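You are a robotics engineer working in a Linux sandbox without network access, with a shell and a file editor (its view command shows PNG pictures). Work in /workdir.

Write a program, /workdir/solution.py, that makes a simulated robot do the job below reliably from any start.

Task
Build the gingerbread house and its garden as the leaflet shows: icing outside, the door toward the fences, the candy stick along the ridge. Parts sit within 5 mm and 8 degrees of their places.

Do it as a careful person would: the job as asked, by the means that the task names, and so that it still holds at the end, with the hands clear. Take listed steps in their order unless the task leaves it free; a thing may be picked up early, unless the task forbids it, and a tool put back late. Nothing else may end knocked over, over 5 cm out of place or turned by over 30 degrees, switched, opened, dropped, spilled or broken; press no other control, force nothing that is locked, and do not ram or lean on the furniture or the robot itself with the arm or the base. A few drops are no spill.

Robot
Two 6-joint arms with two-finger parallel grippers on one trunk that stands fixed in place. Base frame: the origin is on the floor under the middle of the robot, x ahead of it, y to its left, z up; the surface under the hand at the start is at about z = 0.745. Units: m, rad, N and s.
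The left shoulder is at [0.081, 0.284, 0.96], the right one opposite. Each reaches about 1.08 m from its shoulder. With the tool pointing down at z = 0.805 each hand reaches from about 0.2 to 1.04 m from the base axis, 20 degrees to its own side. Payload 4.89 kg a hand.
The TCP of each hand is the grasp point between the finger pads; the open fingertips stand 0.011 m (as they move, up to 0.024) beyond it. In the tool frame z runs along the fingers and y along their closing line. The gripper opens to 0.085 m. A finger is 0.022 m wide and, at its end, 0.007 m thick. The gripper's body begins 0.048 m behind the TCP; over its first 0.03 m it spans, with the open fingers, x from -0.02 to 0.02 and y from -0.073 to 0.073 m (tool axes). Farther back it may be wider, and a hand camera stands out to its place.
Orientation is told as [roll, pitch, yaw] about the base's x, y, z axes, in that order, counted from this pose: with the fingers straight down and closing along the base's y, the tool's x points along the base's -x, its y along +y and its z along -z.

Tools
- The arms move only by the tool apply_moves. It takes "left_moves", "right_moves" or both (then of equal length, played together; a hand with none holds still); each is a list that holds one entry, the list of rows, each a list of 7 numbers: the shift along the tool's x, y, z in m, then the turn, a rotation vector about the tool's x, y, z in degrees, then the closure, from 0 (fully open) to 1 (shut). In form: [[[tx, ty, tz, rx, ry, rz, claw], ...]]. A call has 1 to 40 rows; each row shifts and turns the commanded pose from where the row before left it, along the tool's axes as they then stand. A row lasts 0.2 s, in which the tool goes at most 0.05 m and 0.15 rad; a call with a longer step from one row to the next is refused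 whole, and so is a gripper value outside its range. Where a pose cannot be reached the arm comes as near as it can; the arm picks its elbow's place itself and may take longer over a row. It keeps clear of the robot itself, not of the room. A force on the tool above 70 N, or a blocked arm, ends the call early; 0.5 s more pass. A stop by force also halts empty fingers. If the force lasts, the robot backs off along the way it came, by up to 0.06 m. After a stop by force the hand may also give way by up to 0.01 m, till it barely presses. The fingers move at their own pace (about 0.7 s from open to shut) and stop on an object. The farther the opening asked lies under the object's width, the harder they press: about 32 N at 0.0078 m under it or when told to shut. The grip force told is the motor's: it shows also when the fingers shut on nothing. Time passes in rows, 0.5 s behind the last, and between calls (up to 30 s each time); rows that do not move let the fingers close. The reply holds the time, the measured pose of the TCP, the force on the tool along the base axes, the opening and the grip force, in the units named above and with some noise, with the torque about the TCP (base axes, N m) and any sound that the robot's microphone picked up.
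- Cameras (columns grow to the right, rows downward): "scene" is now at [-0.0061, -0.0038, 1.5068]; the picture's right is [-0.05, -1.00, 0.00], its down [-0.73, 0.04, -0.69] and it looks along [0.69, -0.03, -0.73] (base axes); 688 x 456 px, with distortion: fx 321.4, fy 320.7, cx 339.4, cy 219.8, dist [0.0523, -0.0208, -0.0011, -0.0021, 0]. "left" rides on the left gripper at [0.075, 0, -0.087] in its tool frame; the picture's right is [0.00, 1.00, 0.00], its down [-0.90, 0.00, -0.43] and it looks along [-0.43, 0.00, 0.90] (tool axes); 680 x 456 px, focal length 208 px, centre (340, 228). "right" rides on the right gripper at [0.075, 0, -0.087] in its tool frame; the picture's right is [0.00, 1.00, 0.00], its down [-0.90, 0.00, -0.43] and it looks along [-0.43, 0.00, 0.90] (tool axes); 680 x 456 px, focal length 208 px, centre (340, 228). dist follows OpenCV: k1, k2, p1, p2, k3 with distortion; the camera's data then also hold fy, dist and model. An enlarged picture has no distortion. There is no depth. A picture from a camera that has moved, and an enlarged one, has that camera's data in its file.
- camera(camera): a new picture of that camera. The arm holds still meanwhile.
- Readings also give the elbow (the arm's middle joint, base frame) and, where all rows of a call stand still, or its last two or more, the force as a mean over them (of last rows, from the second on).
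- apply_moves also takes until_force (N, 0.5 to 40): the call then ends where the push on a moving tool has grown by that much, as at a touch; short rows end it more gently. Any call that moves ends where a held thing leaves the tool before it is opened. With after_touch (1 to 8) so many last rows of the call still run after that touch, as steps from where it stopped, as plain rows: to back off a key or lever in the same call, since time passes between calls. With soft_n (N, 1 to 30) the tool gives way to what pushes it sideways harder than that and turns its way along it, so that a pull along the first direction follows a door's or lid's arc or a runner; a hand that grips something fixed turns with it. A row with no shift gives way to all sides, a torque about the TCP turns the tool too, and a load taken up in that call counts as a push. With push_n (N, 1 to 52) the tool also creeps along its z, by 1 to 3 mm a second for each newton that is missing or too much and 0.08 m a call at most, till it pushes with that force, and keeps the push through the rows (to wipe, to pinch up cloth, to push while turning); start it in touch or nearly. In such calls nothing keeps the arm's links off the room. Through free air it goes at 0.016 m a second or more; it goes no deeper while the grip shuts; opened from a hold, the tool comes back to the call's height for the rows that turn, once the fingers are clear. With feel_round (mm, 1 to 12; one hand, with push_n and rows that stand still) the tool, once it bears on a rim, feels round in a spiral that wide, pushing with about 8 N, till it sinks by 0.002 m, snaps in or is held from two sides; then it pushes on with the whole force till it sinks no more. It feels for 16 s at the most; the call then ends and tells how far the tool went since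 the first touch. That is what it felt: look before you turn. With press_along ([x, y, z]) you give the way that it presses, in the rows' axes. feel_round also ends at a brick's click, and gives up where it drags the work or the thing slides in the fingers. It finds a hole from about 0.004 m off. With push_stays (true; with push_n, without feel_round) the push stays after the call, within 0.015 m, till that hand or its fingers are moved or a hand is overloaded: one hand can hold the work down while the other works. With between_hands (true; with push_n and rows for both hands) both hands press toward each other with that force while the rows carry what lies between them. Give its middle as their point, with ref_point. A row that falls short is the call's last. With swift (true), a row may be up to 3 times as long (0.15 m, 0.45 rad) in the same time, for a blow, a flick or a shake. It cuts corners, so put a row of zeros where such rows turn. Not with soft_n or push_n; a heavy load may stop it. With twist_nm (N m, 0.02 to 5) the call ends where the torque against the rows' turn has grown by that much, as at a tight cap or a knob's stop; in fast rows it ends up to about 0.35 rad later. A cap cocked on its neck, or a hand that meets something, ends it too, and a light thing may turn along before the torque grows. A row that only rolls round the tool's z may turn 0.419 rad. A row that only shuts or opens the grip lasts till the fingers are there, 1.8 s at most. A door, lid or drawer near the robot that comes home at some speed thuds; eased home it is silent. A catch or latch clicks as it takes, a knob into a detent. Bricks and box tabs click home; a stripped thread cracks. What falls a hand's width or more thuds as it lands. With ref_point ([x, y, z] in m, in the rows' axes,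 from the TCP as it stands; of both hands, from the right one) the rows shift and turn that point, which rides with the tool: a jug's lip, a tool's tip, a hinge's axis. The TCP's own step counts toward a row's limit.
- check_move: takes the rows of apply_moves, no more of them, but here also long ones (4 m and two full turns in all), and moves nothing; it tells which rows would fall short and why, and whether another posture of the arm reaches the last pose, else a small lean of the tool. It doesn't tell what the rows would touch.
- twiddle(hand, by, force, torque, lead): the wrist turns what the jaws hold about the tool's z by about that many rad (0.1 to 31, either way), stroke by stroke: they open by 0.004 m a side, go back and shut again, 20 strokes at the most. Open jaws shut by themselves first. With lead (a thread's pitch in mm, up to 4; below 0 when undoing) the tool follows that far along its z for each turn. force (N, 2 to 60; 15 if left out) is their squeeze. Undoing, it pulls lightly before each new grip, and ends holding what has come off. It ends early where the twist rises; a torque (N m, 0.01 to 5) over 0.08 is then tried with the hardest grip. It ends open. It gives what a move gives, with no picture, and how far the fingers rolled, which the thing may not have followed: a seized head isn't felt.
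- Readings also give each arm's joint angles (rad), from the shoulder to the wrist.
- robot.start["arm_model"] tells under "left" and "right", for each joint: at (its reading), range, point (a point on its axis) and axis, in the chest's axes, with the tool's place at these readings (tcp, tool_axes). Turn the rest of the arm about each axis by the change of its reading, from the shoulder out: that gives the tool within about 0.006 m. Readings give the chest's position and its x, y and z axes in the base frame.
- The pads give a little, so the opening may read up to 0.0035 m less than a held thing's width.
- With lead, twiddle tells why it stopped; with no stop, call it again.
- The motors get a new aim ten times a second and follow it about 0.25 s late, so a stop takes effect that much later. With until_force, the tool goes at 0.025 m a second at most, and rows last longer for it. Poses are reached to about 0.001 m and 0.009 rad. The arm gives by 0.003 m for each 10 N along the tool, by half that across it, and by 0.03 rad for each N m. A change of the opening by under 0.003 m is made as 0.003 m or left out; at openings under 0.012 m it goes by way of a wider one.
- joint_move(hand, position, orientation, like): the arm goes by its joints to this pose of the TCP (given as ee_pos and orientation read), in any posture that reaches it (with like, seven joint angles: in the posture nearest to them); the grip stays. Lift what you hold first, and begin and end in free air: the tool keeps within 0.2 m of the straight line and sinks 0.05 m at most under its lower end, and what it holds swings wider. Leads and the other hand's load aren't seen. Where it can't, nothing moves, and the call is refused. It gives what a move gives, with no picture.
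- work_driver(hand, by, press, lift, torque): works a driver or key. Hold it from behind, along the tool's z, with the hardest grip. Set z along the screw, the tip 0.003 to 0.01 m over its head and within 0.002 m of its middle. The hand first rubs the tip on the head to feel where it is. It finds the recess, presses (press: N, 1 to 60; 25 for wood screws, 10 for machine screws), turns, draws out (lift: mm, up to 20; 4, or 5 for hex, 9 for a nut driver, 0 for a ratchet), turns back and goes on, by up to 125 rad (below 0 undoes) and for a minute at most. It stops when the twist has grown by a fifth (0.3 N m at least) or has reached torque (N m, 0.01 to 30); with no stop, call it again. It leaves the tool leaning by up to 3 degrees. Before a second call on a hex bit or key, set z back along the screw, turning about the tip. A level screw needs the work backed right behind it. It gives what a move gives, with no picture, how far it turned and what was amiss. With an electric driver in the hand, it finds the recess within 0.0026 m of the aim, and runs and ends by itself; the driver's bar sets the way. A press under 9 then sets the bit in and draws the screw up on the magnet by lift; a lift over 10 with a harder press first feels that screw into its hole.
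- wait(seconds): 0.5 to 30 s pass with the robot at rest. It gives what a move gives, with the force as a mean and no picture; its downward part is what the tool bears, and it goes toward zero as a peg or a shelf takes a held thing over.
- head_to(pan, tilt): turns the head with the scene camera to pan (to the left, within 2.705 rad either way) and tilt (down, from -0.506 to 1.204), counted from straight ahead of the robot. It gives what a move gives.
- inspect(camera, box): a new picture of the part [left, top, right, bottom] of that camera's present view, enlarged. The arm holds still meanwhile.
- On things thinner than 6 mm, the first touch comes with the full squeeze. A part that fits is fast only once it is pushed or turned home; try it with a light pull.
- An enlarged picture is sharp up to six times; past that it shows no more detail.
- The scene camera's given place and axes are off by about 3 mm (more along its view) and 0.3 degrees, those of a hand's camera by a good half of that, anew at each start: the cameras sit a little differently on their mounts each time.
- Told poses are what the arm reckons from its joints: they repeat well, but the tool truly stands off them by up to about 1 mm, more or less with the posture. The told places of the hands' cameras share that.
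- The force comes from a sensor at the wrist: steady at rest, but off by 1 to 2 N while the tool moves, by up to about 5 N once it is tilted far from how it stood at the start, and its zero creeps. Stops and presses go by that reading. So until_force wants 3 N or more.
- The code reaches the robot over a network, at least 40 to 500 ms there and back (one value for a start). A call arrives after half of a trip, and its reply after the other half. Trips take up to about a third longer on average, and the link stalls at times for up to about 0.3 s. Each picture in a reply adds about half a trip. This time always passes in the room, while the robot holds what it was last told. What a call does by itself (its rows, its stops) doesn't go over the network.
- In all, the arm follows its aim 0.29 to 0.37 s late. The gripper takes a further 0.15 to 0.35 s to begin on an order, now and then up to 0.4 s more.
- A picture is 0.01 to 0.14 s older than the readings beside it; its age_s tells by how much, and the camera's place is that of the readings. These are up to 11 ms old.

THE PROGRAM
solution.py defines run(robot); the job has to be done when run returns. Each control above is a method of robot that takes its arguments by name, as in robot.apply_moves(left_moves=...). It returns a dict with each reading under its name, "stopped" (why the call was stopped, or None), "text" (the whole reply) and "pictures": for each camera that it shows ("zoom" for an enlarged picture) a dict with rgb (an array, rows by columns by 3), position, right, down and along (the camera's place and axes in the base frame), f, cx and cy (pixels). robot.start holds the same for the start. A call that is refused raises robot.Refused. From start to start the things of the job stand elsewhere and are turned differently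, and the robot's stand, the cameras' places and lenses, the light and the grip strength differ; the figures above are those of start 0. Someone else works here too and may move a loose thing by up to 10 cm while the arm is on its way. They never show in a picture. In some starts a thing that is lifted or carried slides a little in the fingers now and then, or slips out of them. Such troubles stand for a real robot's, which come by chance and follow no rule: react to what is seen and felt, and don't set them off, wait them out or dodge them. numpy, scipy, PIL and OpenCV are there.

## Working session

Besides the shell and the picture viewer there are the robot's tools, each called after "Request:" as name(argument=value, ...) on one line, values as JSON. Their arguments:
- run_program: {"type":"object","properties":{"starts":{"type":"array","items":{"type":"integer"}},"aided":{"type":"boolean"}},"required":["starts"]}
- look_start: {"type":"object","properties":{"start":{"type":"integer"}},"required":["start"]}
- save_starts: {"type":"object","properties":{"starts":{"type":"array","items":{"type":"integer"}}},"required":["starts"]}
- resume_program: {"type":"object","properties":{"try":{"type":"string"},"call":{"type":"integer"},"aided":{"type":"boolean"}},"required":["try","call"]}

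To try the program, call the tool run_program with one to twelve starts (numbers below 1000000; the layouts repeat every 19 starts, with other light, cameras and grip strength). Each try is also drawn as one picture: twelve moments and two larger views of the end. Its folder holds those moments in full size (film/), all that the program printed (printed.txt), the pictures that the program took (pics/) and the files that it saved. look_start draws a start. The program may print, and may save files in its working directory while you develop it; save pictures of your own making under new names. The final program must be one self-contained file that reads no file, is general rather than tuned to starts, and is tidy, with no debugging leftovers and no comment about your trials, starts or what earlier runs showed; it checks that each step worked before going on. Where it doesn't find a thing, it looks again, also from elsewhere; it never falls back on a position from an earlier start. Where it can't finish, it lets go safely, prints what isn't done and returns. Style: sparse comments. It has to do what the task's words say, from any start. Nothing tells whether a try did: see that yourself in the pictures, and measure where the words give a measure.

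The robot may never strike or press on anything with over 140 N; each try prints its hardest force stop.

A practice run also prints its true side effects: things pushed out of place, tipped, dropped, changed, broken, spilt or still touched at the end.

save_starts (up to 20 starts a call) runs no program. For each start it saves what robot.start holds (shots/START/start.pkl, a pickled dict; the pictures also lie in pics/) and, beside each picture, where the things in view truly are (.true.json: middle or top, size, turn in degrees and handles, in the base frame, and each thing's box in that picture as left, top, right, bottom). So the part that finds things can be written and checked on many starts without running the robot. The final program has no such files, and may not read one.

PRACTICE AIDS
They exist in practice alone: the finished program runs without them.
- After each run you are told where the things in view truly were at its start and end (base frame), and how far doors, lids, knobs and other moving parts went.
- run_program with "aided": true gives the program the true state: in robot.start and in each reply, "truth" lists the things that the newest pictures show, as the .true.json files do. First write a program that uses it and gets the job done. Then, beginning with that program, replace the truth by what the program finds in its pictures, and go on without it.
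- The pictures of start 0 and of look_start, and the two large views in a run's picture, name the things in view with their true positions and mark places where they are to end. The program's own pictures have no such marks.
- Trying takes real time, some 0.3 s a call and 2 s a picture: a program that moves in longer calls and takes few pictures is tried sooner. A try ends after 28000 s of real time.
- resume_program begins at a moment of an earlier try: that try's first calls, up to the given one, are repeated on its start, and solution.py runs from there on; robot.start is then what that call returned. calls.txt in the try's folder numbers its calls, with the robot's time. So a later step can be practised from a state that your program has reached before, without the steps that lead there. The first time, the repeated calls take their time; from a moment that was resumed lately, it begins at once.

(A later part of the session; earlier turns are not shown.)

```bash
cd /workdir; cat dev/src/e_world.py dev/src/f_plan.py
```

```text
# ---------------------------------------------------------------- what stands where

CELL = 4 * MM
GRID = np.stack(np.meshgrid(np.arange(0.3, 1.15, CELL), np.arange(-0.8, 0.7, CELL)), -1)
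COUNTS = {kind: sum(kind == other for other, _ in SLOTS["base"]) for kind, _ in SLOTS["base"]}
SPOT_OF = {"lollipop": ("red", 90, 700), "roof": ("green", 70, 600), "candy": ("white", 40, 2500)}


def plan_view(views, z):
    points = np.dstack([GRID, np.full(GRID.shape[:2], z)])
    rgb = np.zeros(points.shape, np.float32)
    for view in views:
        uv = view.project(points)
        rgb[view.shows(uv)] = view.colours(uv)[view.shows(uv)]
    return rgb


def matches(layer, patches, yaws, count):
    """The best places of a pattern of rectangles (x0, x1, y0, y1, weight) in a plan view."""
    half = int(max(np.hypot(max(-x0, x1), max(-y0, y1)) for x0, x1, y0, y1, _ in patches) * MM / CELL)
    padded = np.pad(layer.astype(np.float32), half)
    cells = np.stack(np.meshgrid(*[np.arange(-half, half + 1) * CELL / MM] * 2), -1)
    scores = []
    for yaw in yaws:
        x, y = np.moveaxis(cells @ turn(Z, yaw * DEG)[:2, :2], -1, 0)
        pattern = np.zeros(x.shape, np.float32)
        for x0, x1, y0, y1, weight in patches:
            pattern[(x > x0) & (x < x1) & (y > y0) & (y < y1)] = weight
        scores.append(cv2.matchTemplate(padded, pattern / pattern[pattern > 0].sum(), cv2.TM_CCORR))
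    best, which, found = np.max(scores, 0), np.argmax(scores, 0), []
    for _ in range(count):
        k = np.unravel_index(best.argmax(), best.shape)
        found.append(shift(*GRID[k], FLOOR) @ turn(Z, yaws[which[k]] * DEG))
        best[np.linalg.norm(GRID - GRID[k], axis=2) < 0.2] = -np.inf
    return found


def around(centre, radius, low, high):
    return np.array([(centre[0] + x, centre[1] + y, z) for x in (-radius, radius) for y in (-radius, radius)
                     for z in (low, high)])


def level(T):
    return shift(*T[:2, 3], FLOOR) @ turn(Z, yaw_of(T))


class Part(Body):
    def __init__(self, kind, pose, board=None):
        super().__init__(SHAPES[kind], pose)
        self.kind, self.board, self.mark, self.goal, self.match = kind, board, None, None, 0.0

    def expect(self, mm, deg):
        """Sets the error of the pose about the part's middle; round parts have none about their axis."""
        self.error = slack(mm, deg) * {"lollipop": (1, 1, 1, 1, 1, 0), "candy": (1, 1, 1, 1, 0, 1)}.get(self.kind, 1)
        self.pivot = shift(0, 0, HEAD_AT) if self.kind == "lollipop" else shift(self.shape.middle)
        return self

    def expect_slot(self):
        self.expect((0.5, 0.35, 0.2), (1.2, 0.3, 0.5) if self.kind in OUTLINES else (2, 2, 1))
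        self.pivot = np.eye(4)
        if self.kind == "candy":
            self.expect((0.7, 3, 0.7), 0.7)
        return self

    def judge(self, views, blockers):
        self.match = colour_match(views, self, blockers)
        return self.score + self.match

    @property
    def seen(self):
        return bool(self.score > 0.45 and self.match > 0.25 and self.score + self.match > 1.0)


class World:
    def __init__(self, scene):
        self.scene, self.boards, self.leaflet, self.parts = scene, {}, None, []

    def others(self, part=None):
        return [body for body in (*self.parts, *self.boards.values()) if body is not part]

    def move_board(self, board, before):
        for part in self.parts:
            if part.board is board:
                part.pose = board.pose @ inv(before) @ part.pose

    def check_board(self, views, board, mm):
        before, board.error = board.pose, slack((mm, mm, 0), (0, 0, mm * 0.3))
        locate(views, board, self.others(board))
        note('  board', fmt(inv(before) @ board.pose)[[0, 1, 5]], round(board.score, 2), board.count)  # DEV
        if board.score < 0.5:
            board.pose = before
            raise Trouble("a board is not where it was")
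        self.move_board(board, before)

    def overview(self):
        corners = [around((0.72, -0.03), 0.3, TABLE, 1.0) + (0, y, 0) for y in (-0.35, 0.35)]
        tiles = [around((0.68, y), 0.22, TABLE, TABLE + 0.08) for y in (0.34, -0.04, -0.42)]
        return [self.scene.look(points) for points in (np.vstack(corners), *tiles)]

    def find_boards(self, views):
        rgb = plan_view(views, FLOOR + 0.004)
        bright = rgb[..., 1] > 0.75 * np.percentile(rgb[..., 1], 98.5)
        white, blue = has_colour(rgb, "white"), has_colour(rgb, "blue") & ~bright
        rim = [(-145, 145, -150, 150, -1.5), (-127, 127, -132, 132, 1)]
        guesses = {"base": matches(white & bright, [(-145, 145, -120, 120, -1.5), (-127, 127, -102, 102, 1)],
                                   np.arange(0, 180, 3), 2)}
        for name, rails in RAILS.items():
            guesses[name] = matches(blue, rim + [(*rail, -1) for rail in rails], np.arange(0, 360, 3), 3)
        for name, places in guesses.items():
            fits = [Body(SHAPES[name], T @ at(0, 0, 0, yaw), slack((6, 6, 3), (0, 0, 1.5)))
                    for T in places for yaw in (0, 180)]
            for fit in fits:
                standing = [Body(SHAPES[kind], fit.pose @ place) for kind, place in SLOTS[name]
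                            if kind in OUTLINES and name != "base" and not self.parts]
                if name in self.boards:
                    standing += [Body(part.shape, fit.pose @ inv(self.boards[name].pose) @ part.pose)
                                 for part in self.parts if part.board is self.boards[name]]
                locate(views[1:], fit, standing)
            best = max(fits, key=lambda fit: fit.score * min(fit.count / 200, 1))
            note('board', name, fmt(best.pose), np.array([f.score for f in fits]))  # DEV
            if best.score > 0.5:
                board = self.boards.setdefault(name, best)
                before, board.pose = board.pose, best.pose
                self.move_board(board, before)
        place, = matches(white, [(-240, 240, -25, 50, -1), (-215, 215, 0, 50, 1)], np.arange(-135, -44, 3), 1)
        self.leaflet = locate(views[:1], Body(SHAPES["leaflet"], place, slack((10, 8, 0), (0, 0, 2))))
        note('leaflet', fmt(self.leaflet.pose), self.leaflet.score)  # DEV

    def spots(self, views, kind):
        """Places of blobs of the kind's colour that no known part accounts for."""
        colour, least, most = SPOT_OF.get(kind, ("brown", 250, 12000))
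        found = []
        for view in views:
            mask = has_colour(view.rgb, colour).astype(np.uint8)
            covered = np.zeros_like(mask)
            for body in self.parts + view.hands + [self.boards["base"]] * (colour == "white"):
                tris = carry(body.pose, body.shape.tris)
                tris = tris[(carry(inv(view.pose), tris)[..., 2] > 0.01).all(1)]
                for triangle in view.project(tris).round().astype(np.int32):
                    cv2.fillConvexPoly(covered, triangle, 1)
            per_mm = view.f * MM / np.linalg.norm(view.at_height(view.centre, TABLE) - view.pose[:3, 3])
            brush = np.ones((int(2.5 * per_mm) | 1,) * 2, np.uint8)
            mask = cv2.morphologyEx(mask & ~cv2.dilate(covered, np.ones((5, 5))), cv2.MORPH_OPEN, brush)
            _, labels = cv2.connectedComponents(cv2.dilate(mask, brush, iterations=2 + int(per_mm < 1.2)))
            for label in range(1, labels.max() + 1):
                pixels = np.argwhere((labels == label) & (mask > 0))[:, ::-1]
                if least < len(pixels) / per_mm ** 2 < most:
                    found.append((len(pixels) / per_mm ** 2, view, pixels.mean(0)))
        return [(view, uv) for _, view, uv in sorted(found, key=lambda spot: -spot[0])]

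    def ground(self, point):
        """The height of the table, or of the board's floor, under a point."""
        for name, board in self.boards.items():
            if (abs(carry(inv(board.pose), point)[:2]) < board.shape.half[:2]).all():
                return FLOOR + SLOT_DEPTH * (name == "base")
        return TABLE

    def lying(self, kind, view, uv):
        """Guesses at a loose part whose blob shows at uv."""
        pose, height, yaws = {
            "lollipop": (turn(Y, 87 * DEG) @ shift(0, 0, -HEAD_AT), HEAD_RADIUS, range(0, 360, 20)),
            "roof": (at(0, 0, -16), 16 * MM, range(0, 180, 10)),
            "candy": (np.eye(4), 6 * MM, range(0, 180, 12)),
        }.get(kind, (turn(X, -np.pi / 2) @ shift(-SHAPES[kind].middle), THICK / 2, range(0, 360, 12)))
        point = view.at_height(uv, self.ground(view.at_height(uv, FLOOR + height)) + height)
        if not (0.35 < point[0] < 1.0 and abs(point[1]) < 0.75):
            return []
        mm, deg = {"lollipop": (2.5, 8), "roof": ((2, 2, 1.5), (2, 2, 4)),
                   "candy": ((3, 14, 2), (3, 0, 5))}.get(kind, ((5, 2, 5), (5, 5, 5)))
        return [Part(kind, shift(point) @ turn(Z, yaw * DEG) @ pose).expect(mm, deg) for yaw in yaws]

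    def missing(self, kind):
        return COUNTS[kind] - sum(part.kind == kind for part in self.parts)

    def find_parts(self, views):
        """Adds the parts that the views show and that are not known yet: in slots, then loose ones."""
        for name in ("rack", "tray", "base"):
            board = self.boards.get(name)
            guesses = [Part(kind, board.pose @ place, board).expect_slot() for kind, place in SLOTS[name]
                       if board and self.missing(kind) > 0
                       and all(gap(part.pose, board.pose @ place)[0] > 0.01 for part in self.parts)]
            for part in sorted(guesses, key=lambda part: part.middle[0]):
                if self.missing(part.kind) > 0:
                    locate(views, part, self.others()).judge(views, self.others())
                    note('slot', name, part.kind, round(part.score, 2), round(part.match, 2), part.count)  # DEV
                    self.parts += [part] * part.seen
        for kind in ("roof", "candy", "lollipop", *OUTLINES):
            for view, uv in self.spots(views, kind)[:12] if self.missing(kind) > 0 else ():
                guesses = self.lying(kind, view, uv)
                if guesses and self.missing(kind) > 0 and not hidden(view.pose[:3, 3], guesses[0].pose[None, :3] @ guesses[0].pivot[:, 3] , self.parts).any():
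                    best = max(guesses, key=lambda part: locate([view], part, self.others()).judge([view], self.others()))
                    locate(views, best.expect(1.5, 3), self.others()).judge(views, self.others())
                    note('loose', kind, best.middle / MM, best.pose[:3, 2], round(best.score, 2), round(best.match, 2), best.count)  # DEV
                    self.parts += [best] * best.seen


# ---------------------------------------------------------------- grasps and ways

class Grasp:
    """The tool's pose in the part's frame, and the openings to come, to hold and to let go with."""

    def __init__(self, tool, width, approach, squeeze, release, cost):
        self.tool, self.width, self.cost = tool, width * MM, cost
        self.approach, self.squeeze, self.release = approach * MM, squeeze * MM, release * MM


def pinch(centre, width, tilt, flip, depth=None):
    """The tool over a contact (z up, y the closing line); the pads end at the given depth under it."""
    aside, beyond = 0.0, 10.0
    if depth is not None:
        lean = abs(tilt) * DEG
        aside = (11 - depth / np.sqrt(2)) * min(abs(tilt) / 45, 1)
        beyond = (depth - (11 - aside) * np.sin(lean)) / np.cos(lean)
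    tip = at(-np.sign(tilt) * aside, 0, fingertip(width * MM) / MM - beyond)
    return centre @ turn(Y, tilt * DEG) @ tip @ DOWN @ turn(Z, flip * DEG)


def upright(T):
    return T[2, 2] > 0.85


def grasps(part):
    kind, flips = part.kind, (0, 180)
    if kind in OUTLINES:
        height = {"gable": 83, "side": 45, "tree": 59, "man": 55, "fence": 29}[kind]
        return [Grasp(pinch(at(x, 0, height), 7, tilt, flip), 7, 24, 0, release, abs(x) / 10 + abs(tilt) / 15 + extra)
                for x in {"side": (0, -12, 12), "fence": (0, -10, 10)}.get(kind, (0,))
                for tilt in (0, -15, 15, -30, 30, -42, 42) for flip in flips
                for release, extra in ((16, 0), (11, 1))]
    if kind == "roof":
        return [Grasp(pinch(at(0, 0, 14, yaw), 15.3, tilt, flip, 5.3), 15.3, 28, 11, 23, abs(tilt) / 10 + extra)
                for yaw, tilts, extra in ((90, (0,), 0), (0, (0, -15, 15, -30, 30, -45, 45), 1))
                for tilt in tilts for flip in flips]
    if kind == "candy":
        return [Grasp(pinch(at(0, y, 0, 90), 12, tilt, flip, 3 + abs(tilt) / 15), 12, 24, 6, 20,
                      abs(y) / 5 + abs(tilt) / 10)
                for y in (0, -10, 10) for tilt in (0, -15, 15, -30, 30) for flip in flips]
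    head = at(0, 0, 46)
    if upright(part.pose):
        return [Grasp(pinch(head @ at(0, 0, 0, yaw), 21, tilt, flip, 8), 21, 34, 15, 30, tilt / 20)
                for yaw in range(0, 360, 30) for tilt in (0, 20, 40) for flip in flips]
    level_head = head @ turn(Z, np.arctan2(part.pose[2, 1], part.pose[2, 0]))
    return [Grasp(pinch(level_head @ turn(Z, roll * DEG) @ turn(Y, np.pi / 2), 21, tilt, flip, depth), 21, approach,
                  15, 30, abs(roll) / 15 + (8 - depth) * (0.3 - tilt / 50) + (34 - approach) / 5)
            for roll, depth in ((0, 8), (0, 5.5), (15, 4.5), (-15, 4.5), (20, 2.5), (-20, 2.5))
            for tilt in (0, -20, -35, -45, -55) for flip in flips for approach in (34, 28)]


def likenesses(kind, place):
    """The poses in which a part looks the same as at this place."""
    if kind == "lollipop":
        return [place @ at(0, 0, 0, yaw) for yaw in range(0, 360, 15)]
    return [place] if kind in ("gable", "side") else [place, place @ at(0, 0, 0, 180)]


def raised(T, height):
    return shift(0, 0, height) @ T


def lowest(T, opening, hold=None, load=None):
    corners = gripper_shape(opening).corners
    if load:
        corners = np.vstack([corners, carry(hold, load.shape.corners)])
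    return carry(T, corners)[:, 2].min()


class Room:
    """What the arms have to keep clear of while one part is handled."""

    def __init__(self, world, part=None):
        others = [other for other in world.parts if other is not part]
        self.points = np.vstack([np.zeros((0, 3))] + [carry(p.pose, p.shape.surface[0]) for p in others])
        self.boxes = [(board.pose @ place, half) for board in world.boards.values() for place, half in board.shape.boxes]
        self.leaflet = [(world.leaflet.pose @ place, half + 0.012) for place, half in world.leaflet.shape.boxes]
        self.top = max([part.corners[:, 2].max() for part in world.parts if part.board] + [FLOOR + 0.06])

    def clearance(self, arm, T, opening, hold=None, load=None):
        """The gap between the hand at T and the things, up to 15 mm."""
        hand = gripper_shape(opening)
        boxes = hand.boxes + ([(hold @ shift(load.shape.middle), load.shape.half)] if load else [])
        corners = carry(T, hand.corners)
        if load:
            corners = np.vstack([corners, carry(T @ hold, load.shape.surface[0][::10])])
        low, high = corners.min(0) - 0.015, corners.max(0) + 0.015
        near = self.points[((self.points > low) & (self.points < high)).all(1)]
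        balls = arm.balls(T)
        gaps = [0.015, box_gap(carry(inv(T), near), boxes), box_gap(corners, self.leaflet),
                box_gap(balls[:, :3], self.leaflet) - 0.05, balls[:, 2].min() - 0.05 - TABLE - 0.015]
        if balls[:, 2].min() < self.top + 0.065 and len(self.points):
            gaps.append(np.linalg.norm(self.points[::5, None] - balls[-16:, :3], axis=2).min() - 0.055)
        if low[2] < FLOOR + 0.014:
            skin = carry(T, hand.surface[0])
            skin = skin[skin[:, 2] < FLOOR + 0.03]
            gaps += [box_gap(skin, self.boxes), skin[:, 2].min(initial=1) - TABLE]
        return min(gaps)

    def route(self, arm, start, end, opening, hold=None, load=None):
        """Rows from one pose to another: up, across over everything, and down. None if there is no way."""

        def aloft(q):
            lack = self.top + 0.022 - lowest(arm.pose_of(q), opening, hold, load)
            return arm.drawn_in(q + np.r_[0, 0, max(lack, 0), 0, 0, 0])

        def column(T):
            q = arm.posture(T)
            rise = aloft(q)[2] - q[2]
            return [q] + [arm.drawn_in(q + np.r_[0, 0, h, 0, 0, 0]) for h in np.linspace(0, rise, int(rise / 0.02) + 2)[1:]]

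        up, down = column(start), column(end)
        shares = np.linspace(0, 1, 7)[1:-1]
        for inward in (0, 0.08, 0.2):
            across = [aloft(up[-1] + (down[-1] - up[-1]) * t - np.r_[inward * np.sin(np.pi * t), np.zeros(5)])
                      for t in shares]
            poses = arm.sweep(up + across + down[::-1])
            if all(arm.spare(T) > -0.004 and self.clearance(arm, T, opening, hold, load) > 0.8 * MM for T in poses):
                return poses
        return None


HOVER = {"roof": 0.014, "candy": 0.014}


def hover_over_pick(part, grasp):
    """How far over its grasp the hand is clear of the part."""
    T = part.pose @ grasp.tool
    return max(part.corners[:, 2].max() + 0.012 - lowest(T, grasp.approach), 0.02)


class Plan:
    def __init__(self, arm, part, grasp, place, cost):
        self.arm, self.part, self.grasp, self.place, self.cost = arm, part, grasp, place, cost


def strain(arm, T, rise):
    """The cost of a pose for its lean and for want of reach; infinite where it cannot be taken."""
    spare = min(arm.spare(T), arm.spare(raised(T, rise)))
    return np.inf if spare < 0 else (np.arccos(min(-T[2, 2], 1)) / (35 * DEG)) ** 2 + max(1 - spare / 0.02, 0) * 2


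def crowding(gap_size):
    return np.inf if gap_size < 0.9 * MM else 3 * max(1 - gap_size / (5 * MM), 0) ** 2


def best_plan(world, arms, part, places):
    """The cheapest arm, grasp and place (of several alike) for moving a part, with free ways."""
    room, rise = Room(world, part), HOVER.get(part.kind, 0.016)
    drafts = []
    for grasp in grasps(part):
        for arm in arms:
            cost = grasp.cost + strain(arm, part.pose @ grasp.tool, hover_over_pick(part, grasp))
            if cost < np.inf:
                drafts += [Plan(arm, part, grasp, place, cost + strain(arm, place @ grasp.tool, rise)) for place in places]
    at_pick, plans = {}, []
    for plan in sorted(drafts, key=lambda plan: plan.cost):
        if plan.cost == np.inf or len(plans) >= 6 and plan.cost > sorted(p.cost for p in plans)[2]:
            break
        arm, grasp = plan.arm, plan.grasp
        if (arm, grasp) not in at_pick:
            at_pick[arm, grasp] = crowding(room.clearance(arm, part.pose @ grasp.tool, grasp.approach))
        plan.cost += at_pick[arm, grasp]
        if plan.cost < np.inf:
            plan.cost += crowding(room.clearance(arm, plan.place @ grasp.tool, grasp.release))
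            plans += [plan] * bool(plan.cost < np.inf)
    for plan in sorted(plans, key=lambda plan: plan.cost)[:12]:
        arm, grasp = plan.arm, plan.grasp
        pick, put = part.pose @ grasp.tool, plan.place @ grasp.tool
        if (room.route(arm, raised(pick, 0.016), raised(put, rise), grasp.width, inv(grasp.tool), part)
                and room.route(arm, put, arm.home, grasp.release) and room.route(arm, arm.home, pick, grasp.approach)):
            return plan
    return None
```

```bash
cd /workdir; cat dev/src/g_build.py dev/devlib.py; cat dev/t.py dev/t6.py dev/t8.py dev/mont.py; ls runs runs/011_start5 | head -120
```

```text
# ---------------------------------------------------------------- the work

class Builder:
    def __init__(self, robot):
        self.robot = robot
        self.arms = [Arm(robot, "left"), Arm(robot, "right")]
        self.cameras = {arm: Camera(robot, arm.name, robot.start["pictures"][arm.name], self.arms) for arm in self.arms}
        for arm in self.arms:
            arm.opening = 0.024
            arm.follow(arm.sweep([arm.posture(arm.aim), arm.posture(arm.home)]))
        robot.head_to(pan=0.0, tilt=0.85)
        self.scene = Camera(robot, "scene", robot.camera(camera="scene")["pictures"]["scene"], self.arms)
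        self.world = World(self.scene)

    @property
    def base(self):
        return self.world.boards["base"]

    def travel(self, arm, T):
        if not np.array_equal(T, arm.home):
            self.park([other for other in self.arms if other is not arm])
        width = round(max(arm.width, arm.opening) / 0.002) * 0.002
        poses = Room(self.world, arm.load).route(arm, arm.aim, T, width, arm.hold, arm.load)
        if poses is None:
            raise Trouble("no free way for the arm")
        if arm.follow(poses):
            raise Trouble("the arm was stopped on its way")

    def park(self, arms):
        for arm in arms:
            if gap(arm.aim, arm.home)[0] > 0.01:
                self.travel(arm, arm.home)

    def vantage(self, arm, target, height, spin):
        """A pose with the hand's camera about over the target, as near as the arm gets."""
        q = np.r_[target[:2], height + HAND, 0, np.pi / 2, spin * DEG]
        q[:2] -= 0.06 * arm.pose_of(q)[:2, 0]
        return arm.pose_of(arm.drawn_in(q, 0.01))

    def calibrate(self):
        """Finds the boards, and how the cameras truly sit, from views with the wrists turned."""
        world, scene = self.world, self.scene
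        views = world.overview()
        world.find_boards(views)
        if len(world.boards) < 3:
            raise Trouble("the base and the two boards were not all found")
        views, boards = views[1:], list(world.boards.values())

        def adopt(true):
            change = level(true) @ inv(self.base.pose)
            scene.pose = inv(views[0].told) @ change @ views[0].told @ scene.pose
            for body in (*boards, *views[:3], *world.parts, world.leaflet):
                body.pose = change @ body.pose
            for board in boards:
                board.pose, board.error = level(board.pose), slack((1.5, 1.5, 0), (0, 0, 0.4))

        adopt(self.base.pose)
        scene.balance(views, self.base)
        refine(views, boards, cameras=[scene])
        world.find_parts(views)
        for arm in self.arms:
            camera, own = self.cameras[arm], []
            for height, spin in ((0.93, -100), (1.02, 0), (0.93, 100)):
                self.travel(arm, self.vantage(arm, self.base.middle, height, spin))
                own.append(camera.look(self.base.corners))
            camera.balance(own, self.base)
            fits = [locate([view], Body(self.base.shape, self.base.pose, slack((5, 5, 2), (0.2, 0.2, 0.6)))) for view in own]
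            note('calib', [(fmt(f.pose), round(f.score, 2)) for f in fits])  # DEV
            if min(fit.score for fit in fits) < 0.5:
                raise Trouble("the hand's camera did not find the base")
            if arm is self.arms[0]:
                adopt(self.base.pose @ to_pose(np.mean([to_twist(inv(self.base.pose) @ fit.pose) for fit in fits], 0)))
            views += own
            refine(views, [self.base], world.others(self.base), [scene, *self.cameras.values()], widths=(5, 3, 2, 1.3, 0.8))
            note('calib', fmt(self.base.pose), self.base.score, fmt(scene.pose), fmt(camera.pose), [fmt(inv(v.told @ v.camera.pose) @ v.pose) for v in own])  # DEV
        show('calib', views[3:], [self.base])  # DEV
        world.parts = []
        self.survey()

    def survey(self):
        """Looks over the table with the arms aside."""
        self.park(self.arms)
        world = self.world
        views = world.overview()
        for board in world.boards.values():
            world.check_board(views[1:], board, 2)
        world.find_parts(views[1:])
        show('survey', views[1:], world.others())  # DEV

    def views_of(self, arm, points, wide=0.0):
        centre, low, high = points.mean(0), TABLE, points[:, 2].max()
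        near = np.vstack([points, around(centre, 0.05, low, low + 0.016)])
        return [self.cameras[arm].look(np.vstack([near, around(centre, wide, low, low)])), self.scene.look(near)]

    def fetch(self, plan):
        arm, part, grasp, world = plan.arm, plan.part, plan.grasp, self.world
        arm.opening = grasp.approach
        self.travel(arm, raised(part.pose @ grasp.tool, hover_over_pick(part, grasp)))
        views = self.views_of(arm, part.corners, 0.08)
        if part.board:
            world.check_board(views, part.board, 1.2)
            part.expect_slot()
        else:
            part.expect(1.5, 2)
        locate(views, part, world.others(part)).judge(views, world.others(part))
        note('fetch', part.kind, fmt(part.pose), round(part.score, 2), round(part.match, 2), part.count, part.spread / slack(1, 1))  # DEV
        show('fetch_' + part.kind, views, [part] + [part.board] * bool(part.board), world.others())  # DEV
        if not part.seen:
            raise Trouble("the part is not where it was")
        T = part.pose @ grasp.tool
        arm.go(raised(T, arm.aim[2, 3] - T[2, 3]))
        if arm.go(T, 0.005, until_force=7):
            raise Trouble("the fingers met something")
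        arm.grip(grasp.squeeze)
        if not grasp.width - 0.004 < arm.width < grasp.width + 0.002:
            raise Trouble("the grip missed")
        arm.load, arm.hold, part.board = part, inv(arm.pose) @ part.pose, None
        note('hold', fmt(arm.hold @ grasp.tool))  # DEV
        nominal = inv(grasp.tool)
        centre = carry(arm.hold, carry(grasp.tool, np.array([0, 0, 0.014])))
        arm.hold = shift(0, -arm.hold[1, 3] + nominal[1, 3], 0) @ arm.hold if part.kind not in OUTLINES else squared(arm.hold)
        arm.go(raised(arm.aim, 0.016), 0.004)

    def sight(self, arm, place):
        """Measures the held part and the base in the same pictures; gives the place in the world."""
        part, world = arm.load, self.world
        part.pose = arm.pose @ arm.hold
        views = self.views_of(arm, np.vstack([part.corners, carry(self.base.pose @ place, part.shape.corners)]), 0.09)
        world.check_board(views, self.base, 1.0)
        part.pivot = inv(arm.hold) @ shift(0, 0, 0.014)
        part.error = slack((1.5, 0.25, 1.5), (0.3, 2.0, 0.3) if part.kind in OUTLINES else (2, 3, 2))
        locate(views, part, world.others(part))
        before = self.base.pose
        part.error, self.base.error = part.error * 0.5, slack((0.5, 0.5, 0), (0, 0, 0.2))
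        refine(views, [part, self.base], world.others(part), widths=(1.3, 0.8))
        world.move_board(self.base, before)
        part.judge(views, world.others(part))
        hold = inv(arm.pose) @ part.pose
        note('sight', part.kind, 'slide', fmt(inv(arm.hold) @ hold), round(part.score, 2), round(part.match, 2), part.count, part.spread / slack(1, 1), 'base', fmt(self.base.pose), round(self.base.score, 2), [fmt(inv(v.told @ v.camera.pose) @ v.pose) for v in views])  # DEV
        show('sight_' + part.kind, views, [part, self.base], world.others())  # DEV
        if not part.seen:
            raise Trouble("the part is not in the hand as it was")
        arm.hold = hold
        return self.base.pose @ place

    def put(self, plan):
        arm, part, grasp = plan.arm, plan.part, plan.grasp
        place, rise = inv(self.base.pose) @ plan.place, HOVER.get(part.kind, 0.016)
        self.travel(arm, raised(plan.place @ inv(arm.hold), rise))
        goal = self.sight(arm, place)
        off = lambda: fmt(inv(goal) @ arm.pose @ arm.hold)  # DEV
        height = lambda: (arm.pose @ arm.hold)[2, 3] - goal[2, 3]
        if part.kind in HOVER:
            arm.go(raised(goal @ inv(arm.hold), 0.006), 0.004)
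            arm.go(raised(goal @ inv(arm.hold), -0.001), 0.002, until_force=3)
            note('laid', off())  # DEV
        else:
            arm.go(raised(goal @ inv(arm.hold), 0.0125), 0.004)
            note('over', off())  # DEV
            arm.go(raised(arm.aim, -0.014), 0.003, until_force=4)
            note('down', off())  # DEV
            if height() > 0.007:
                arm.follow([arm.aim] * 2, push_n=10, feel_round=3, press_along=[float(c) for c in -arm.aim[2, :3]])
                note('felt', off(), arm.reply['text'][-400:])  # DEV
            if height() > 0.001:
                arm.go(raised(arm.aim, -height() - 0.003), 0.002, until_force=10)
                note('pushed', off())  # DEV
        part.pose, part.board, part.goal = goal, self.base, place
        arm.load = arm.hold = None
        arm.grip(grasp.release)
        arm.go(arm.pose_of(arm.drawn_in(arm.posture(raised(arm.aim, hover_over_pick(part, grasp))))), 0.01)
        views = self.views_of(arm, part.corners, 0.09)
        self.world.check_board(views, self.base, 1.0)
        locate(views, part.expect(1.5, 2), self.world.others(part)).judge(views, self.world.others(part))
        note('placed', part.kind, fmt(inv(self.base.pose @ place) @ part.pose), round(part.score, 2), round(part.match, 2))  # DEV
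        show('placed_' + part.kind, views, [part, self.base], self.world.others())  # DEV

    def build(self):
        self.calibrate()
        for step in STEPS:
            for kind, mark, place in step:
                c = [p for p in self.world.parts if p.kind == kind and p.goal is None]
                if mark: c = [max(c, key=lambda p: p.middle[0] * (1 if mark == 'window' else -1))]
                plans = [best_plan(self.world, self.arms, p, likenesses(kind, self.base.pose @ place)) for p in c]
                plan = min([p for p in plans if p], key=lambda p: p.cost, default=None)
                note('PLAN', kind, plan and (plan.arm.name, plan.cost, fmt(plan.grasp.tool)))
                if plan:
                    self.fetch(plan)
                    self.put(plan)
        self.park(self.arms)


def squared(hold):
    """A plate's pose in the tool once the pads have closed flat on it."""
    hold = turn(swing(hold[:3, 1], np.sign(hold[1, 1]) * Y)) @ hold
    return shift(0, -hold[1, 3], 0) @ hold


def run(robot):
    try:
        Builder(Recorder(robot)).build()
    except Trouble as e:
        note('TROUBLE', e)


import pickle, time, os
T0 = time.time()
def note(*a):
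    with np.printoptions(precision=2, suppress=True, linewidth=250, legacy='1.25'):
        print(*a, file=open('log.txt', 'a'))
def fmt(T):
    d = to_twist(T); return np.r_[d[:3] / MM, d[3:] / DEG]
def log(arm, options):
    r = arm.reply
    extra = [(k, v) for k, v in r.items() if not k.startswith(('left_', 'right_', 'left j', 'right j', 'chest', 'head')) and k not in ('t', 'text', 'stopped', 'pictures', 'truth')]
    note('    #%d' % Recorder.n, r['t'], arm.name[0], arm.pose[:3, 3] / MM, 'F', arm.force, 'w %.1f' % (arm.width / MM), 'g', r[arm.name + '_grip_force'], options or '', (r['stopped'] or '')[:110].replace('the force on the tool changed by as much as was asked', 'TOUCH').split('; the command')[0], extra or '')
def show(tag, views, bodies, blockers=()):
    ims = []
    for view in views:
        im = view.rgb[:, :, ::-1].clip(0, 255).astype(np.uint8).copy()
        for b in bodies:
            _, uv, n, t = edge_samples(view, b, [*bodies, *blockers], 6)
            if not len(uv): continue
            off, w = edge_peaks(edge_strength(view, uv, n, t, 4))
            for p, o in zip(uv.round().astype(int), ((w > 0.12) & (abs(off) < 1.5)).any(1)):
                cv2.circle(im, (int(p[0]), int(p[1])), 1, (0, 255, 0) if o else (255, 0, 255), -1)
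        ims.append(cv2.resize(im, (680, 456)))
    ims += [ims[0] * 0] * (len(ims) % 2)
    cv2.imwrite('s%03d_%s.jpg' % (Recorder.n, tag), np.vstack([np.hstack(ims[k:k + 2]) for k in range(0, len(ims), 2)]))
class Recorder:
    n = 0
    def __init__(s, robot):
        s.r = robot; s.start = robot.start; s.Refused = robot.Refused; s.f = None if os.environ.get('REPLAY') else open('calls.pkl', 'wb'); s.dump('start', {}, robot.start)
    def dump(s, name, kw, reply):
        if not s.f: return
        r = dict(reply); r['pictures'] = {k: {**p, 'rgb': cv2.imencode('.jpg', p['rgb'], [1, 95, cv2.IMWRITE_JPEG_SAMPLING_FACTOR, cv2.IMWRITE_JPEG_SAMPLING_FACTOR_444])[1]} for k, p in (r.get('pictures') or {}).items()}
        pickle.dump((name, kw, r), s.f); s.f.flush()
    def __getattr__(s, name):
        def call(**kw):
            reply = getattr(s.r, name)(**kw); Recorder.n += 1; s.dump(name, kw, reply); return reply
        return call
import pickle,glob,time,sys,os
for f in sorted(glob.glob('/workdir/dev/src/*.py')): exec(compile(open(f).read(),f,'exec'))
np.set_printoptions(precision=2,suppress=True,linewidth=170)
def load(run):
    L=pickle.load(open(f'/workdir/runs/{run}/x_log.pkl','rb')); o={}
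    for tag,cam,pic,rd in L:
        pic['rgb']=cv2.imread(f'/workdir/runs/{run}/x_{tag}.png')[:,:,::-1]; pic['rd']=rd; pic['cam']=cam; o[tag]=pic
    return o
def tool(pic,h=None):
    h=h or pic['cam'];rd=pic['rd']
    return frame(Rotation.from_euler('xyz',rd[h+'_orientation']).as_matrix(),rd[h+'_ee_pos'])@DOWN
def draw(view,bodies,blockers=(),z=1):
    im=cv2.resize(view.rgb[:,:,::-1].clip(0,255).astype(np.uint8),None,fx=z,fy=z,interpolation=cv2.INTER_CUBIC)
    for b in bodies:
        if not len(b.shape.edges): continue
        _,uv,n,t=edge_samples(view,b,[*bodies,*blockers],5)
        if not len(uv): continue
        off,w=edge_peaks(edge_strength(view,uv,n,t,4))
        ok=((w>0.12)&(abs(off)<1.5)).any(1)
        for p,o in zip(uv,ok):
            c=((p+0.5)*z-0.5).round().astype(int)
            cv2.circle(im,(int(c[0]),int(c[1])),1,(0,255,0) if o else (255,0,255),-1)
    return im
def fmt(T): 
    d=to_twist(T); return np.r_[d[:3]/MM,d[3:]/DEG]
def sheet(ims,c,name='a',s=1):
    ims=[cv2.resize(i,None,fx=s,fy=s,interpolation=cv2.INTER_AREA) for i in ims]
    H=max(i.shape[0] for i in ims);W=max(i.shape[1] for i in ims)
    o=np.zeros((H*((len(ims)+c-1)//c),W*c,3),np.uint8)
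    for k,i in enumerate(ims): o[k//c*H:k//c*H+i.shape[0],k%c*W:k%c*W+i.shape[1]]=i
    cv2.imwrite(f'/workdir/v/{name}.png',o)
exec(open('/workdir/dev/t.py').read())
class Cam: pose=np.eye(4); cast=np.ones(3,np.float32); error=slack((3,3,5),0.3)
def note(*a): 
    if V: print(*a)
V=len(sys.argv)>1
ims=[]
for s in ([int(a) for a in sys.argv[1:]] or range(12)):
    t0=time.time()
    cam=Cam(); o=load(f'010_start{s}'); vs=[View(o[k],cam) for k in ('w','t0','t1','t2')]
    w=World(cam); w.find_boards(vs); t1=time.time()
    M=level(w.boards['base'].pose)@inv(w.boards['base'].pose)
    for v in vs: v.pose=M@v.pose
    for b in w.boards.values(): b.pose=level(M@b.pose); b.error=slack((2,2,0),(0,0,0.5))
    refine(vs[1:],list(w.boards.values()),cameras=[cam])
    w.find_parts(vs[1:])
    print(s,[round(b.score,2) for b in w.boards.values()],{k:w.missing(k) for k in COUNTS if w.missing(k)},' '.join(f'{p.kind[0]}{p.score:.2f}/{p.match:.2f}'.replace('0.','.') for p in w.parts),round(t1-t0,1),round(time.time()-t1,1))
    ims+=[draw(v,w.parts+list(w.boards.values())) for v in vs[1::2]]
    pickle.dump(({k:b.pose for k,b in w.boards.items()},w.leaflet.pose,[(p.kind,p.pose) for p in w.parts]),open(f'/workdir/dev/world{s}.pkl','wb'))
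sheet(ims[:4],2)
src=open('/workdir/dev/t7.py').read().replace("            lean=lambda","""            if not pl:
                room=Room(w,part); print(' part',fmt(part.pose),part.pose[:3,2])
                for arm in arms:
                    G=grasps(part); a=np.array([strain(arm,part.pose@g.tool,hover_over_pick(part,g)) for g in G]); c=np.array([room.clearance(arm,part.pose@g.tool,g.approach) if x<99 else -1 for g,x in zip(G,a)])
                    ok=[g for g,x in zip(G,c) if x>0.0009]
                    print(' ',arm.name,(a<99).sum(),len(ok),c.max(), sum(strain(arm,p@g.tool,0.016)<99 and room.clearance(arm,p@g.tool,g.release)>0.0009 for g in ok[:10] for p in likenesses(kind,b.pose@place)))
            lean=lambda""")
exec(src)
import cv2,sys,numpy as np
# usage: mont.py cols scale files...
c=int(sys.argv[1]);s=float(sys.argv[2]);ims=[]
for f in sys.argv[3:]:
    im=cv2.imread(f); im=cv2.resize(im,None,fx=s,fy=s,interpolation=cv2.INTER_AREA if s<1 else cv2.INTER_CUBIC)
    cv2.putText(im,f.split('/')[-1][:-4],(3,14),0,0.5,(0,255,255),1); ims.append(im)
H=max(i.shape[0] for i in ims);W=max(i.shape[1] for i in ims)
o=np.zeros((H*((len(ims)+c-1)//c),W*c,3),np.uint8)
for k,i in enumerate(ims): o[k//c*H:k//c*H+i.shape[0],k%c*W:k%c*W+i.shape[1]]=i
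cv2.imwrite('/workdir/v/a.png',o)
runs:
002_start0
003_start0
004_start0
005_start0
006_start0
007_start0
008_start0
009_start1
009_start21
010_start0
010_start1
010_start10
010_start11
010_start2
010_start3
010_start4
010_start5
010_start6
010_start7
010_start8
010_start9
011_start5

runs/011_start5:
calls.pkl
calls.txt
film
film.png
log.txt
pics
printed.txt
s021_calib.jpg
s026_survey.jpg
s029_fetch_gable.jpg
s036_sight_gable.jpg
s043_placed_gable.jpg
s046_fetch_gable.jpg
s053_sight_gable.jpg
s060_placed_gable.jpg
s063_fetch_side.jpg
s070_sight_side.jpg
s076_placed_side.jpg
s079_fetch_side.jpg
s086_sight_side.jpg
s092_placed_side.jpg
s096_fetch_roof.jpg
s103_sight_roof.jpg
s109_placed_roof.jpg
s113_fetch_roof.jpg
s120_sight_roof.jpg
s126_placed_roof.jpg
s129_fetch_candy.jpg
s136_sight_candy.jpg
s142_placed_candy.jpg
s146_fetch_tree.jpg
s153_sight_tree.jpg
s159_placed_tree.jpg
s162_fetch_tree.jpg
s169_sight_tree.jpg
solution.py
```

```bash
cd /workdir; python3 dev/mont.py 1 1 runs/011_start5/s169_sight_tree.jpg runs/011_start5/s153_sight_tree.jpg runs/011_start5/s159_placed_tree.jpg; cat runs/011_start5/log.txt | cut -c1-260 | tail -60
```

```text
    #133 286.3 r [ 724.9 -359.8  802.7] F [ 0.5  1.2 -0.5] w 11.6 g 16.9   
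    #134 292.2 r [619.4 -23.6 899.1] F [0.6 1.3 0.4] w 11.6 g 16.8   
  board [-0.23 -0.18  0.02] 0.98 623
sight candy slide [-0.27  1.04  0.15 -0.33  1.19  0.28] 0.66 0.74 223 [0.29 0.11 0.24 0.89 0.28 0.13] base [621.71  10.63 751.     0.     0.   176.8 ] 0.99 [array([-0.03,  0.05, -0.05, -0.  , -0.  ,  0.  ]), array([ 0.04,  0.01, -0.02, -0.01,  0.  ,  0.01])]
    #137 294.7 r [619.6 -21.7 890.7] F [ 0.6  1.1 -0.1] w 11.6 g 17.2   
    #138 296.4 r [619.7 -21.7 883.8] F [0.5 1.6 0.1] w 11.6 g 18.1 {'until_force': 3}  
laid [ 0.23 -0.94  0.23 -0.01  0.04 -0.07]
    #139 298.0 r [619.7 -22.9 883.8] F [0.2 0.9 0. ] w 20.0 g 0.1   
    #140 299.5 r [619.4 -22.  904.6] F [ 0.3  1.  -0.1] w 20.0 g 0.0   
  board [-0.22 -0.14 -0.  ] 0.98 650
placed candy [ 0.06 -0.   -3.13 -0.2  -0.   -0.15] 0.76 0.8
PLAN tree ('left', 0.00041130467963415834, array([  0.  ,   0.  ,  73.25,   0.  , 180.  ,   0.  ]))
    #143 305.9 r [ 419.6 -519.9 1080.8] F [0.5 1.5 0.2] w 20.0 g 0.0   
    #144 310.6 l [777.7 278.6 865.1] F [ 0.5 -0.3  0.6] w 23.5 g 0.0   
  board [ 0.96 -0.09  0.  ] 0.89 837
fetch tree [777.4  277.6  751.01  -0.04   0.03 -87.18] 0.69 0.65 171 [0.36 0.28 0.19 0.27 0.24 0.42]
    #147 312.7 l [777.6 278.7 865.2] F [ 0.5 -0.3  0.7] w 23.5 g 0.0   
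    #148 315.4 l [777.9 278.4 825. ] F [ 0.5 -0.1  0.4] w 23.5 g 0.0 {'until_force': 7}  
    #149 316.9 l [777.9 278.5 824.9] F [ 0.7 -0.1  0.5] w 5.9 g 25.2   
hold [-0.87 -0.49  0.63  0.21 -0.12 -0.03]
    #150 318.9 l [777.6 278.5 840.7] F [-0.1 -0.3 -0.1] w 5.9 g 24.8   
    #151 326.5 l [525.8 -18.7 840.1] F [0.4 0.  0.5] w 5.9 g 24.4   
  board [-0.29 -0.05  0.03] 0.97 447
sight tree slide [-2.34  0.4  -0.03  0.06  1.38 -0.14] 0.52 0.86 118 [0.36 0.11 0.42 0.14 0.55 0.14] base [622.16  10.64 751.     0.     0.   176.82] 0.98 [array([ 0.11, -0.1 ,  0.22,  0.  ,  0.01,  0.  ]), array([ 0.03, -0.02, -0.03,  0.01,  0.01, -0.  ])]
    #154 328.6 l [525.9 -18.4 837. ] F [0.3 0.3 0.6] w 5.9 g 25.0   
over [-1.08 -0.38 12.06 -0.05  0.   -0.15]
    #155 330.5 l [525.8 -18.6 823.1] F [0.8 0.2 0.6] w 5.9 g 24.8 {'until_force': 4}  
down [-0.99 -0.03 -1.83  0.07  0.   -0.15]
    #156 332.0 l [525.6 -17.6 823.1] F [ 0.6 -0.1  0.6] w 15.9 g 0.0   
    #157 333.9 l [525.7 -18.1 863.4] F [ 0.4  0.  -0.3] w 15.9 g 0.1   
  board [-0.01 -0.19 -0.  ] 0.95 488
placed tree [-1.79  0.41  0.29 -0.09  1.23  0.08] 0.74 0.98
PLAN tree ('left', 0.011086533997272933, array([  0.  ,   0.  ,  73.25,   0.  , 180.  ,   0.  ]))
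    #160 340.8 l [713.2 275.  864.4] F [0.3 0.4 0.8] w 24.0 g 0.0   
  board [ 0.15 -0.04  0.01] 0.86 1233
fetch tree [712.48 274.29 751.02  -0.06   0.06 -87.19] 0.62 0.63 177 [0.36 0.28 0.19 0.27 0.24 0.41]
    #163 342.9 l [713.2 274.9 864.5] F [0.3 0.  0.8] w 24.0 g 0.1   
    #164 345.6 l [713.9 275.1 824.1] F [ 0.8 -0.1  1.1] w 24.0 g 0.1 {'until_force': 7}  
    #165 347.1 l [713.8 275.1 824. ] F [-0.1 -0.2  0.8] w 6.5 g 25.6   
hold [-0.74 -1.26 -0.27  0.25 -0.    0.1 ]
    #166 349.1 l [713.8 275.  840. ] F [ 0.4  0.1 -0.5] w 6.5 g 25.6   
    #167 356.3 l [717.4 -28.7 839.2] F [0.7 0.  0.6] w 6.5 g 25.1   
  board [-0.59 -0.53 -0.04] 0.87 415
sight tree slide [-2.64  0.38  0.01  0.14  1.28 -0.09] 0.57 0.8 140 [0.37 0.11 0.42 0.14 0.55 0.15] base [622.98  12.36 751.     0.     0.   176.87] 0.44 [array([-0.01, -0.04,  0.18,  0.01,  0.02,  0.  ]), array([-0.  ,  0.  ,  0.01,  0.  , -0.  , -0.  ])]
    #170 358.6 l [714.4 -26.3 834.3] F [0.6 0.1 0.2] w 6.5 g 25.0   
over [-0.72 -0.61 10.06 -0.14  0.07 -0.09]
    #171 359.8 l [714.6 -26.3 833.9] F [ 0.7 -0.4  1.1] w 6.5 g 25.4 {'until_force': 4} stopped in row 3 (left hand): TOUCH [('stopped in row 3 (left hand)', "the force on the tool changed by as much as was asked; the commanded pose now lies on the row's line,
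down [-1.05 -0.62  9.67 -0.14  0.19 -0.09]
    #172 366.1 l [715.9 -28.6 821.8] F [ 1.1 -0.5  1.4] w 6.5 g 24.9 {'push_n': 10, 'feel_round': 3, 'press_along': [0.0223046074849024, 0.0025275734949650073, 0.9997480261831839]} stopped in row 2 (left hand): it sank and bears again, or is held from two side
felt [-2.93  1.63 -2.15 -0.09  0.59 -0.03]  -0.33, 1.3611]
left joints allow a turn about the tool's z of: [0.175, -5.76]
the left tool went since the first touch: [0.0016, -0.0024, -0.012]
chest position: [0.0, 0.0, 0.9599]
chest axes: [[1.0, 0.0, 0.0], [0.0, 1.0, 0.0], [0.0, 0.0, 1.0]]
head pan, tilt: [0.002, 0.85]
stopped in row 2 (left hand): it sank and bears again, or is held from two sides; the commanded pose is now the measured one
    #173 367.4 l [715.9 -28.7 821.7] F [0.8 0.1 0.5] w 15.9 g 0.1   
    #174 369.4 l [716.  -28.4 861.9] F [0.9 0.2 0. ] w 15.9 g 0.1   
  board [-1.8  -3.19  0.05] 0.41 470
TROUBLE a board is not where it was
```

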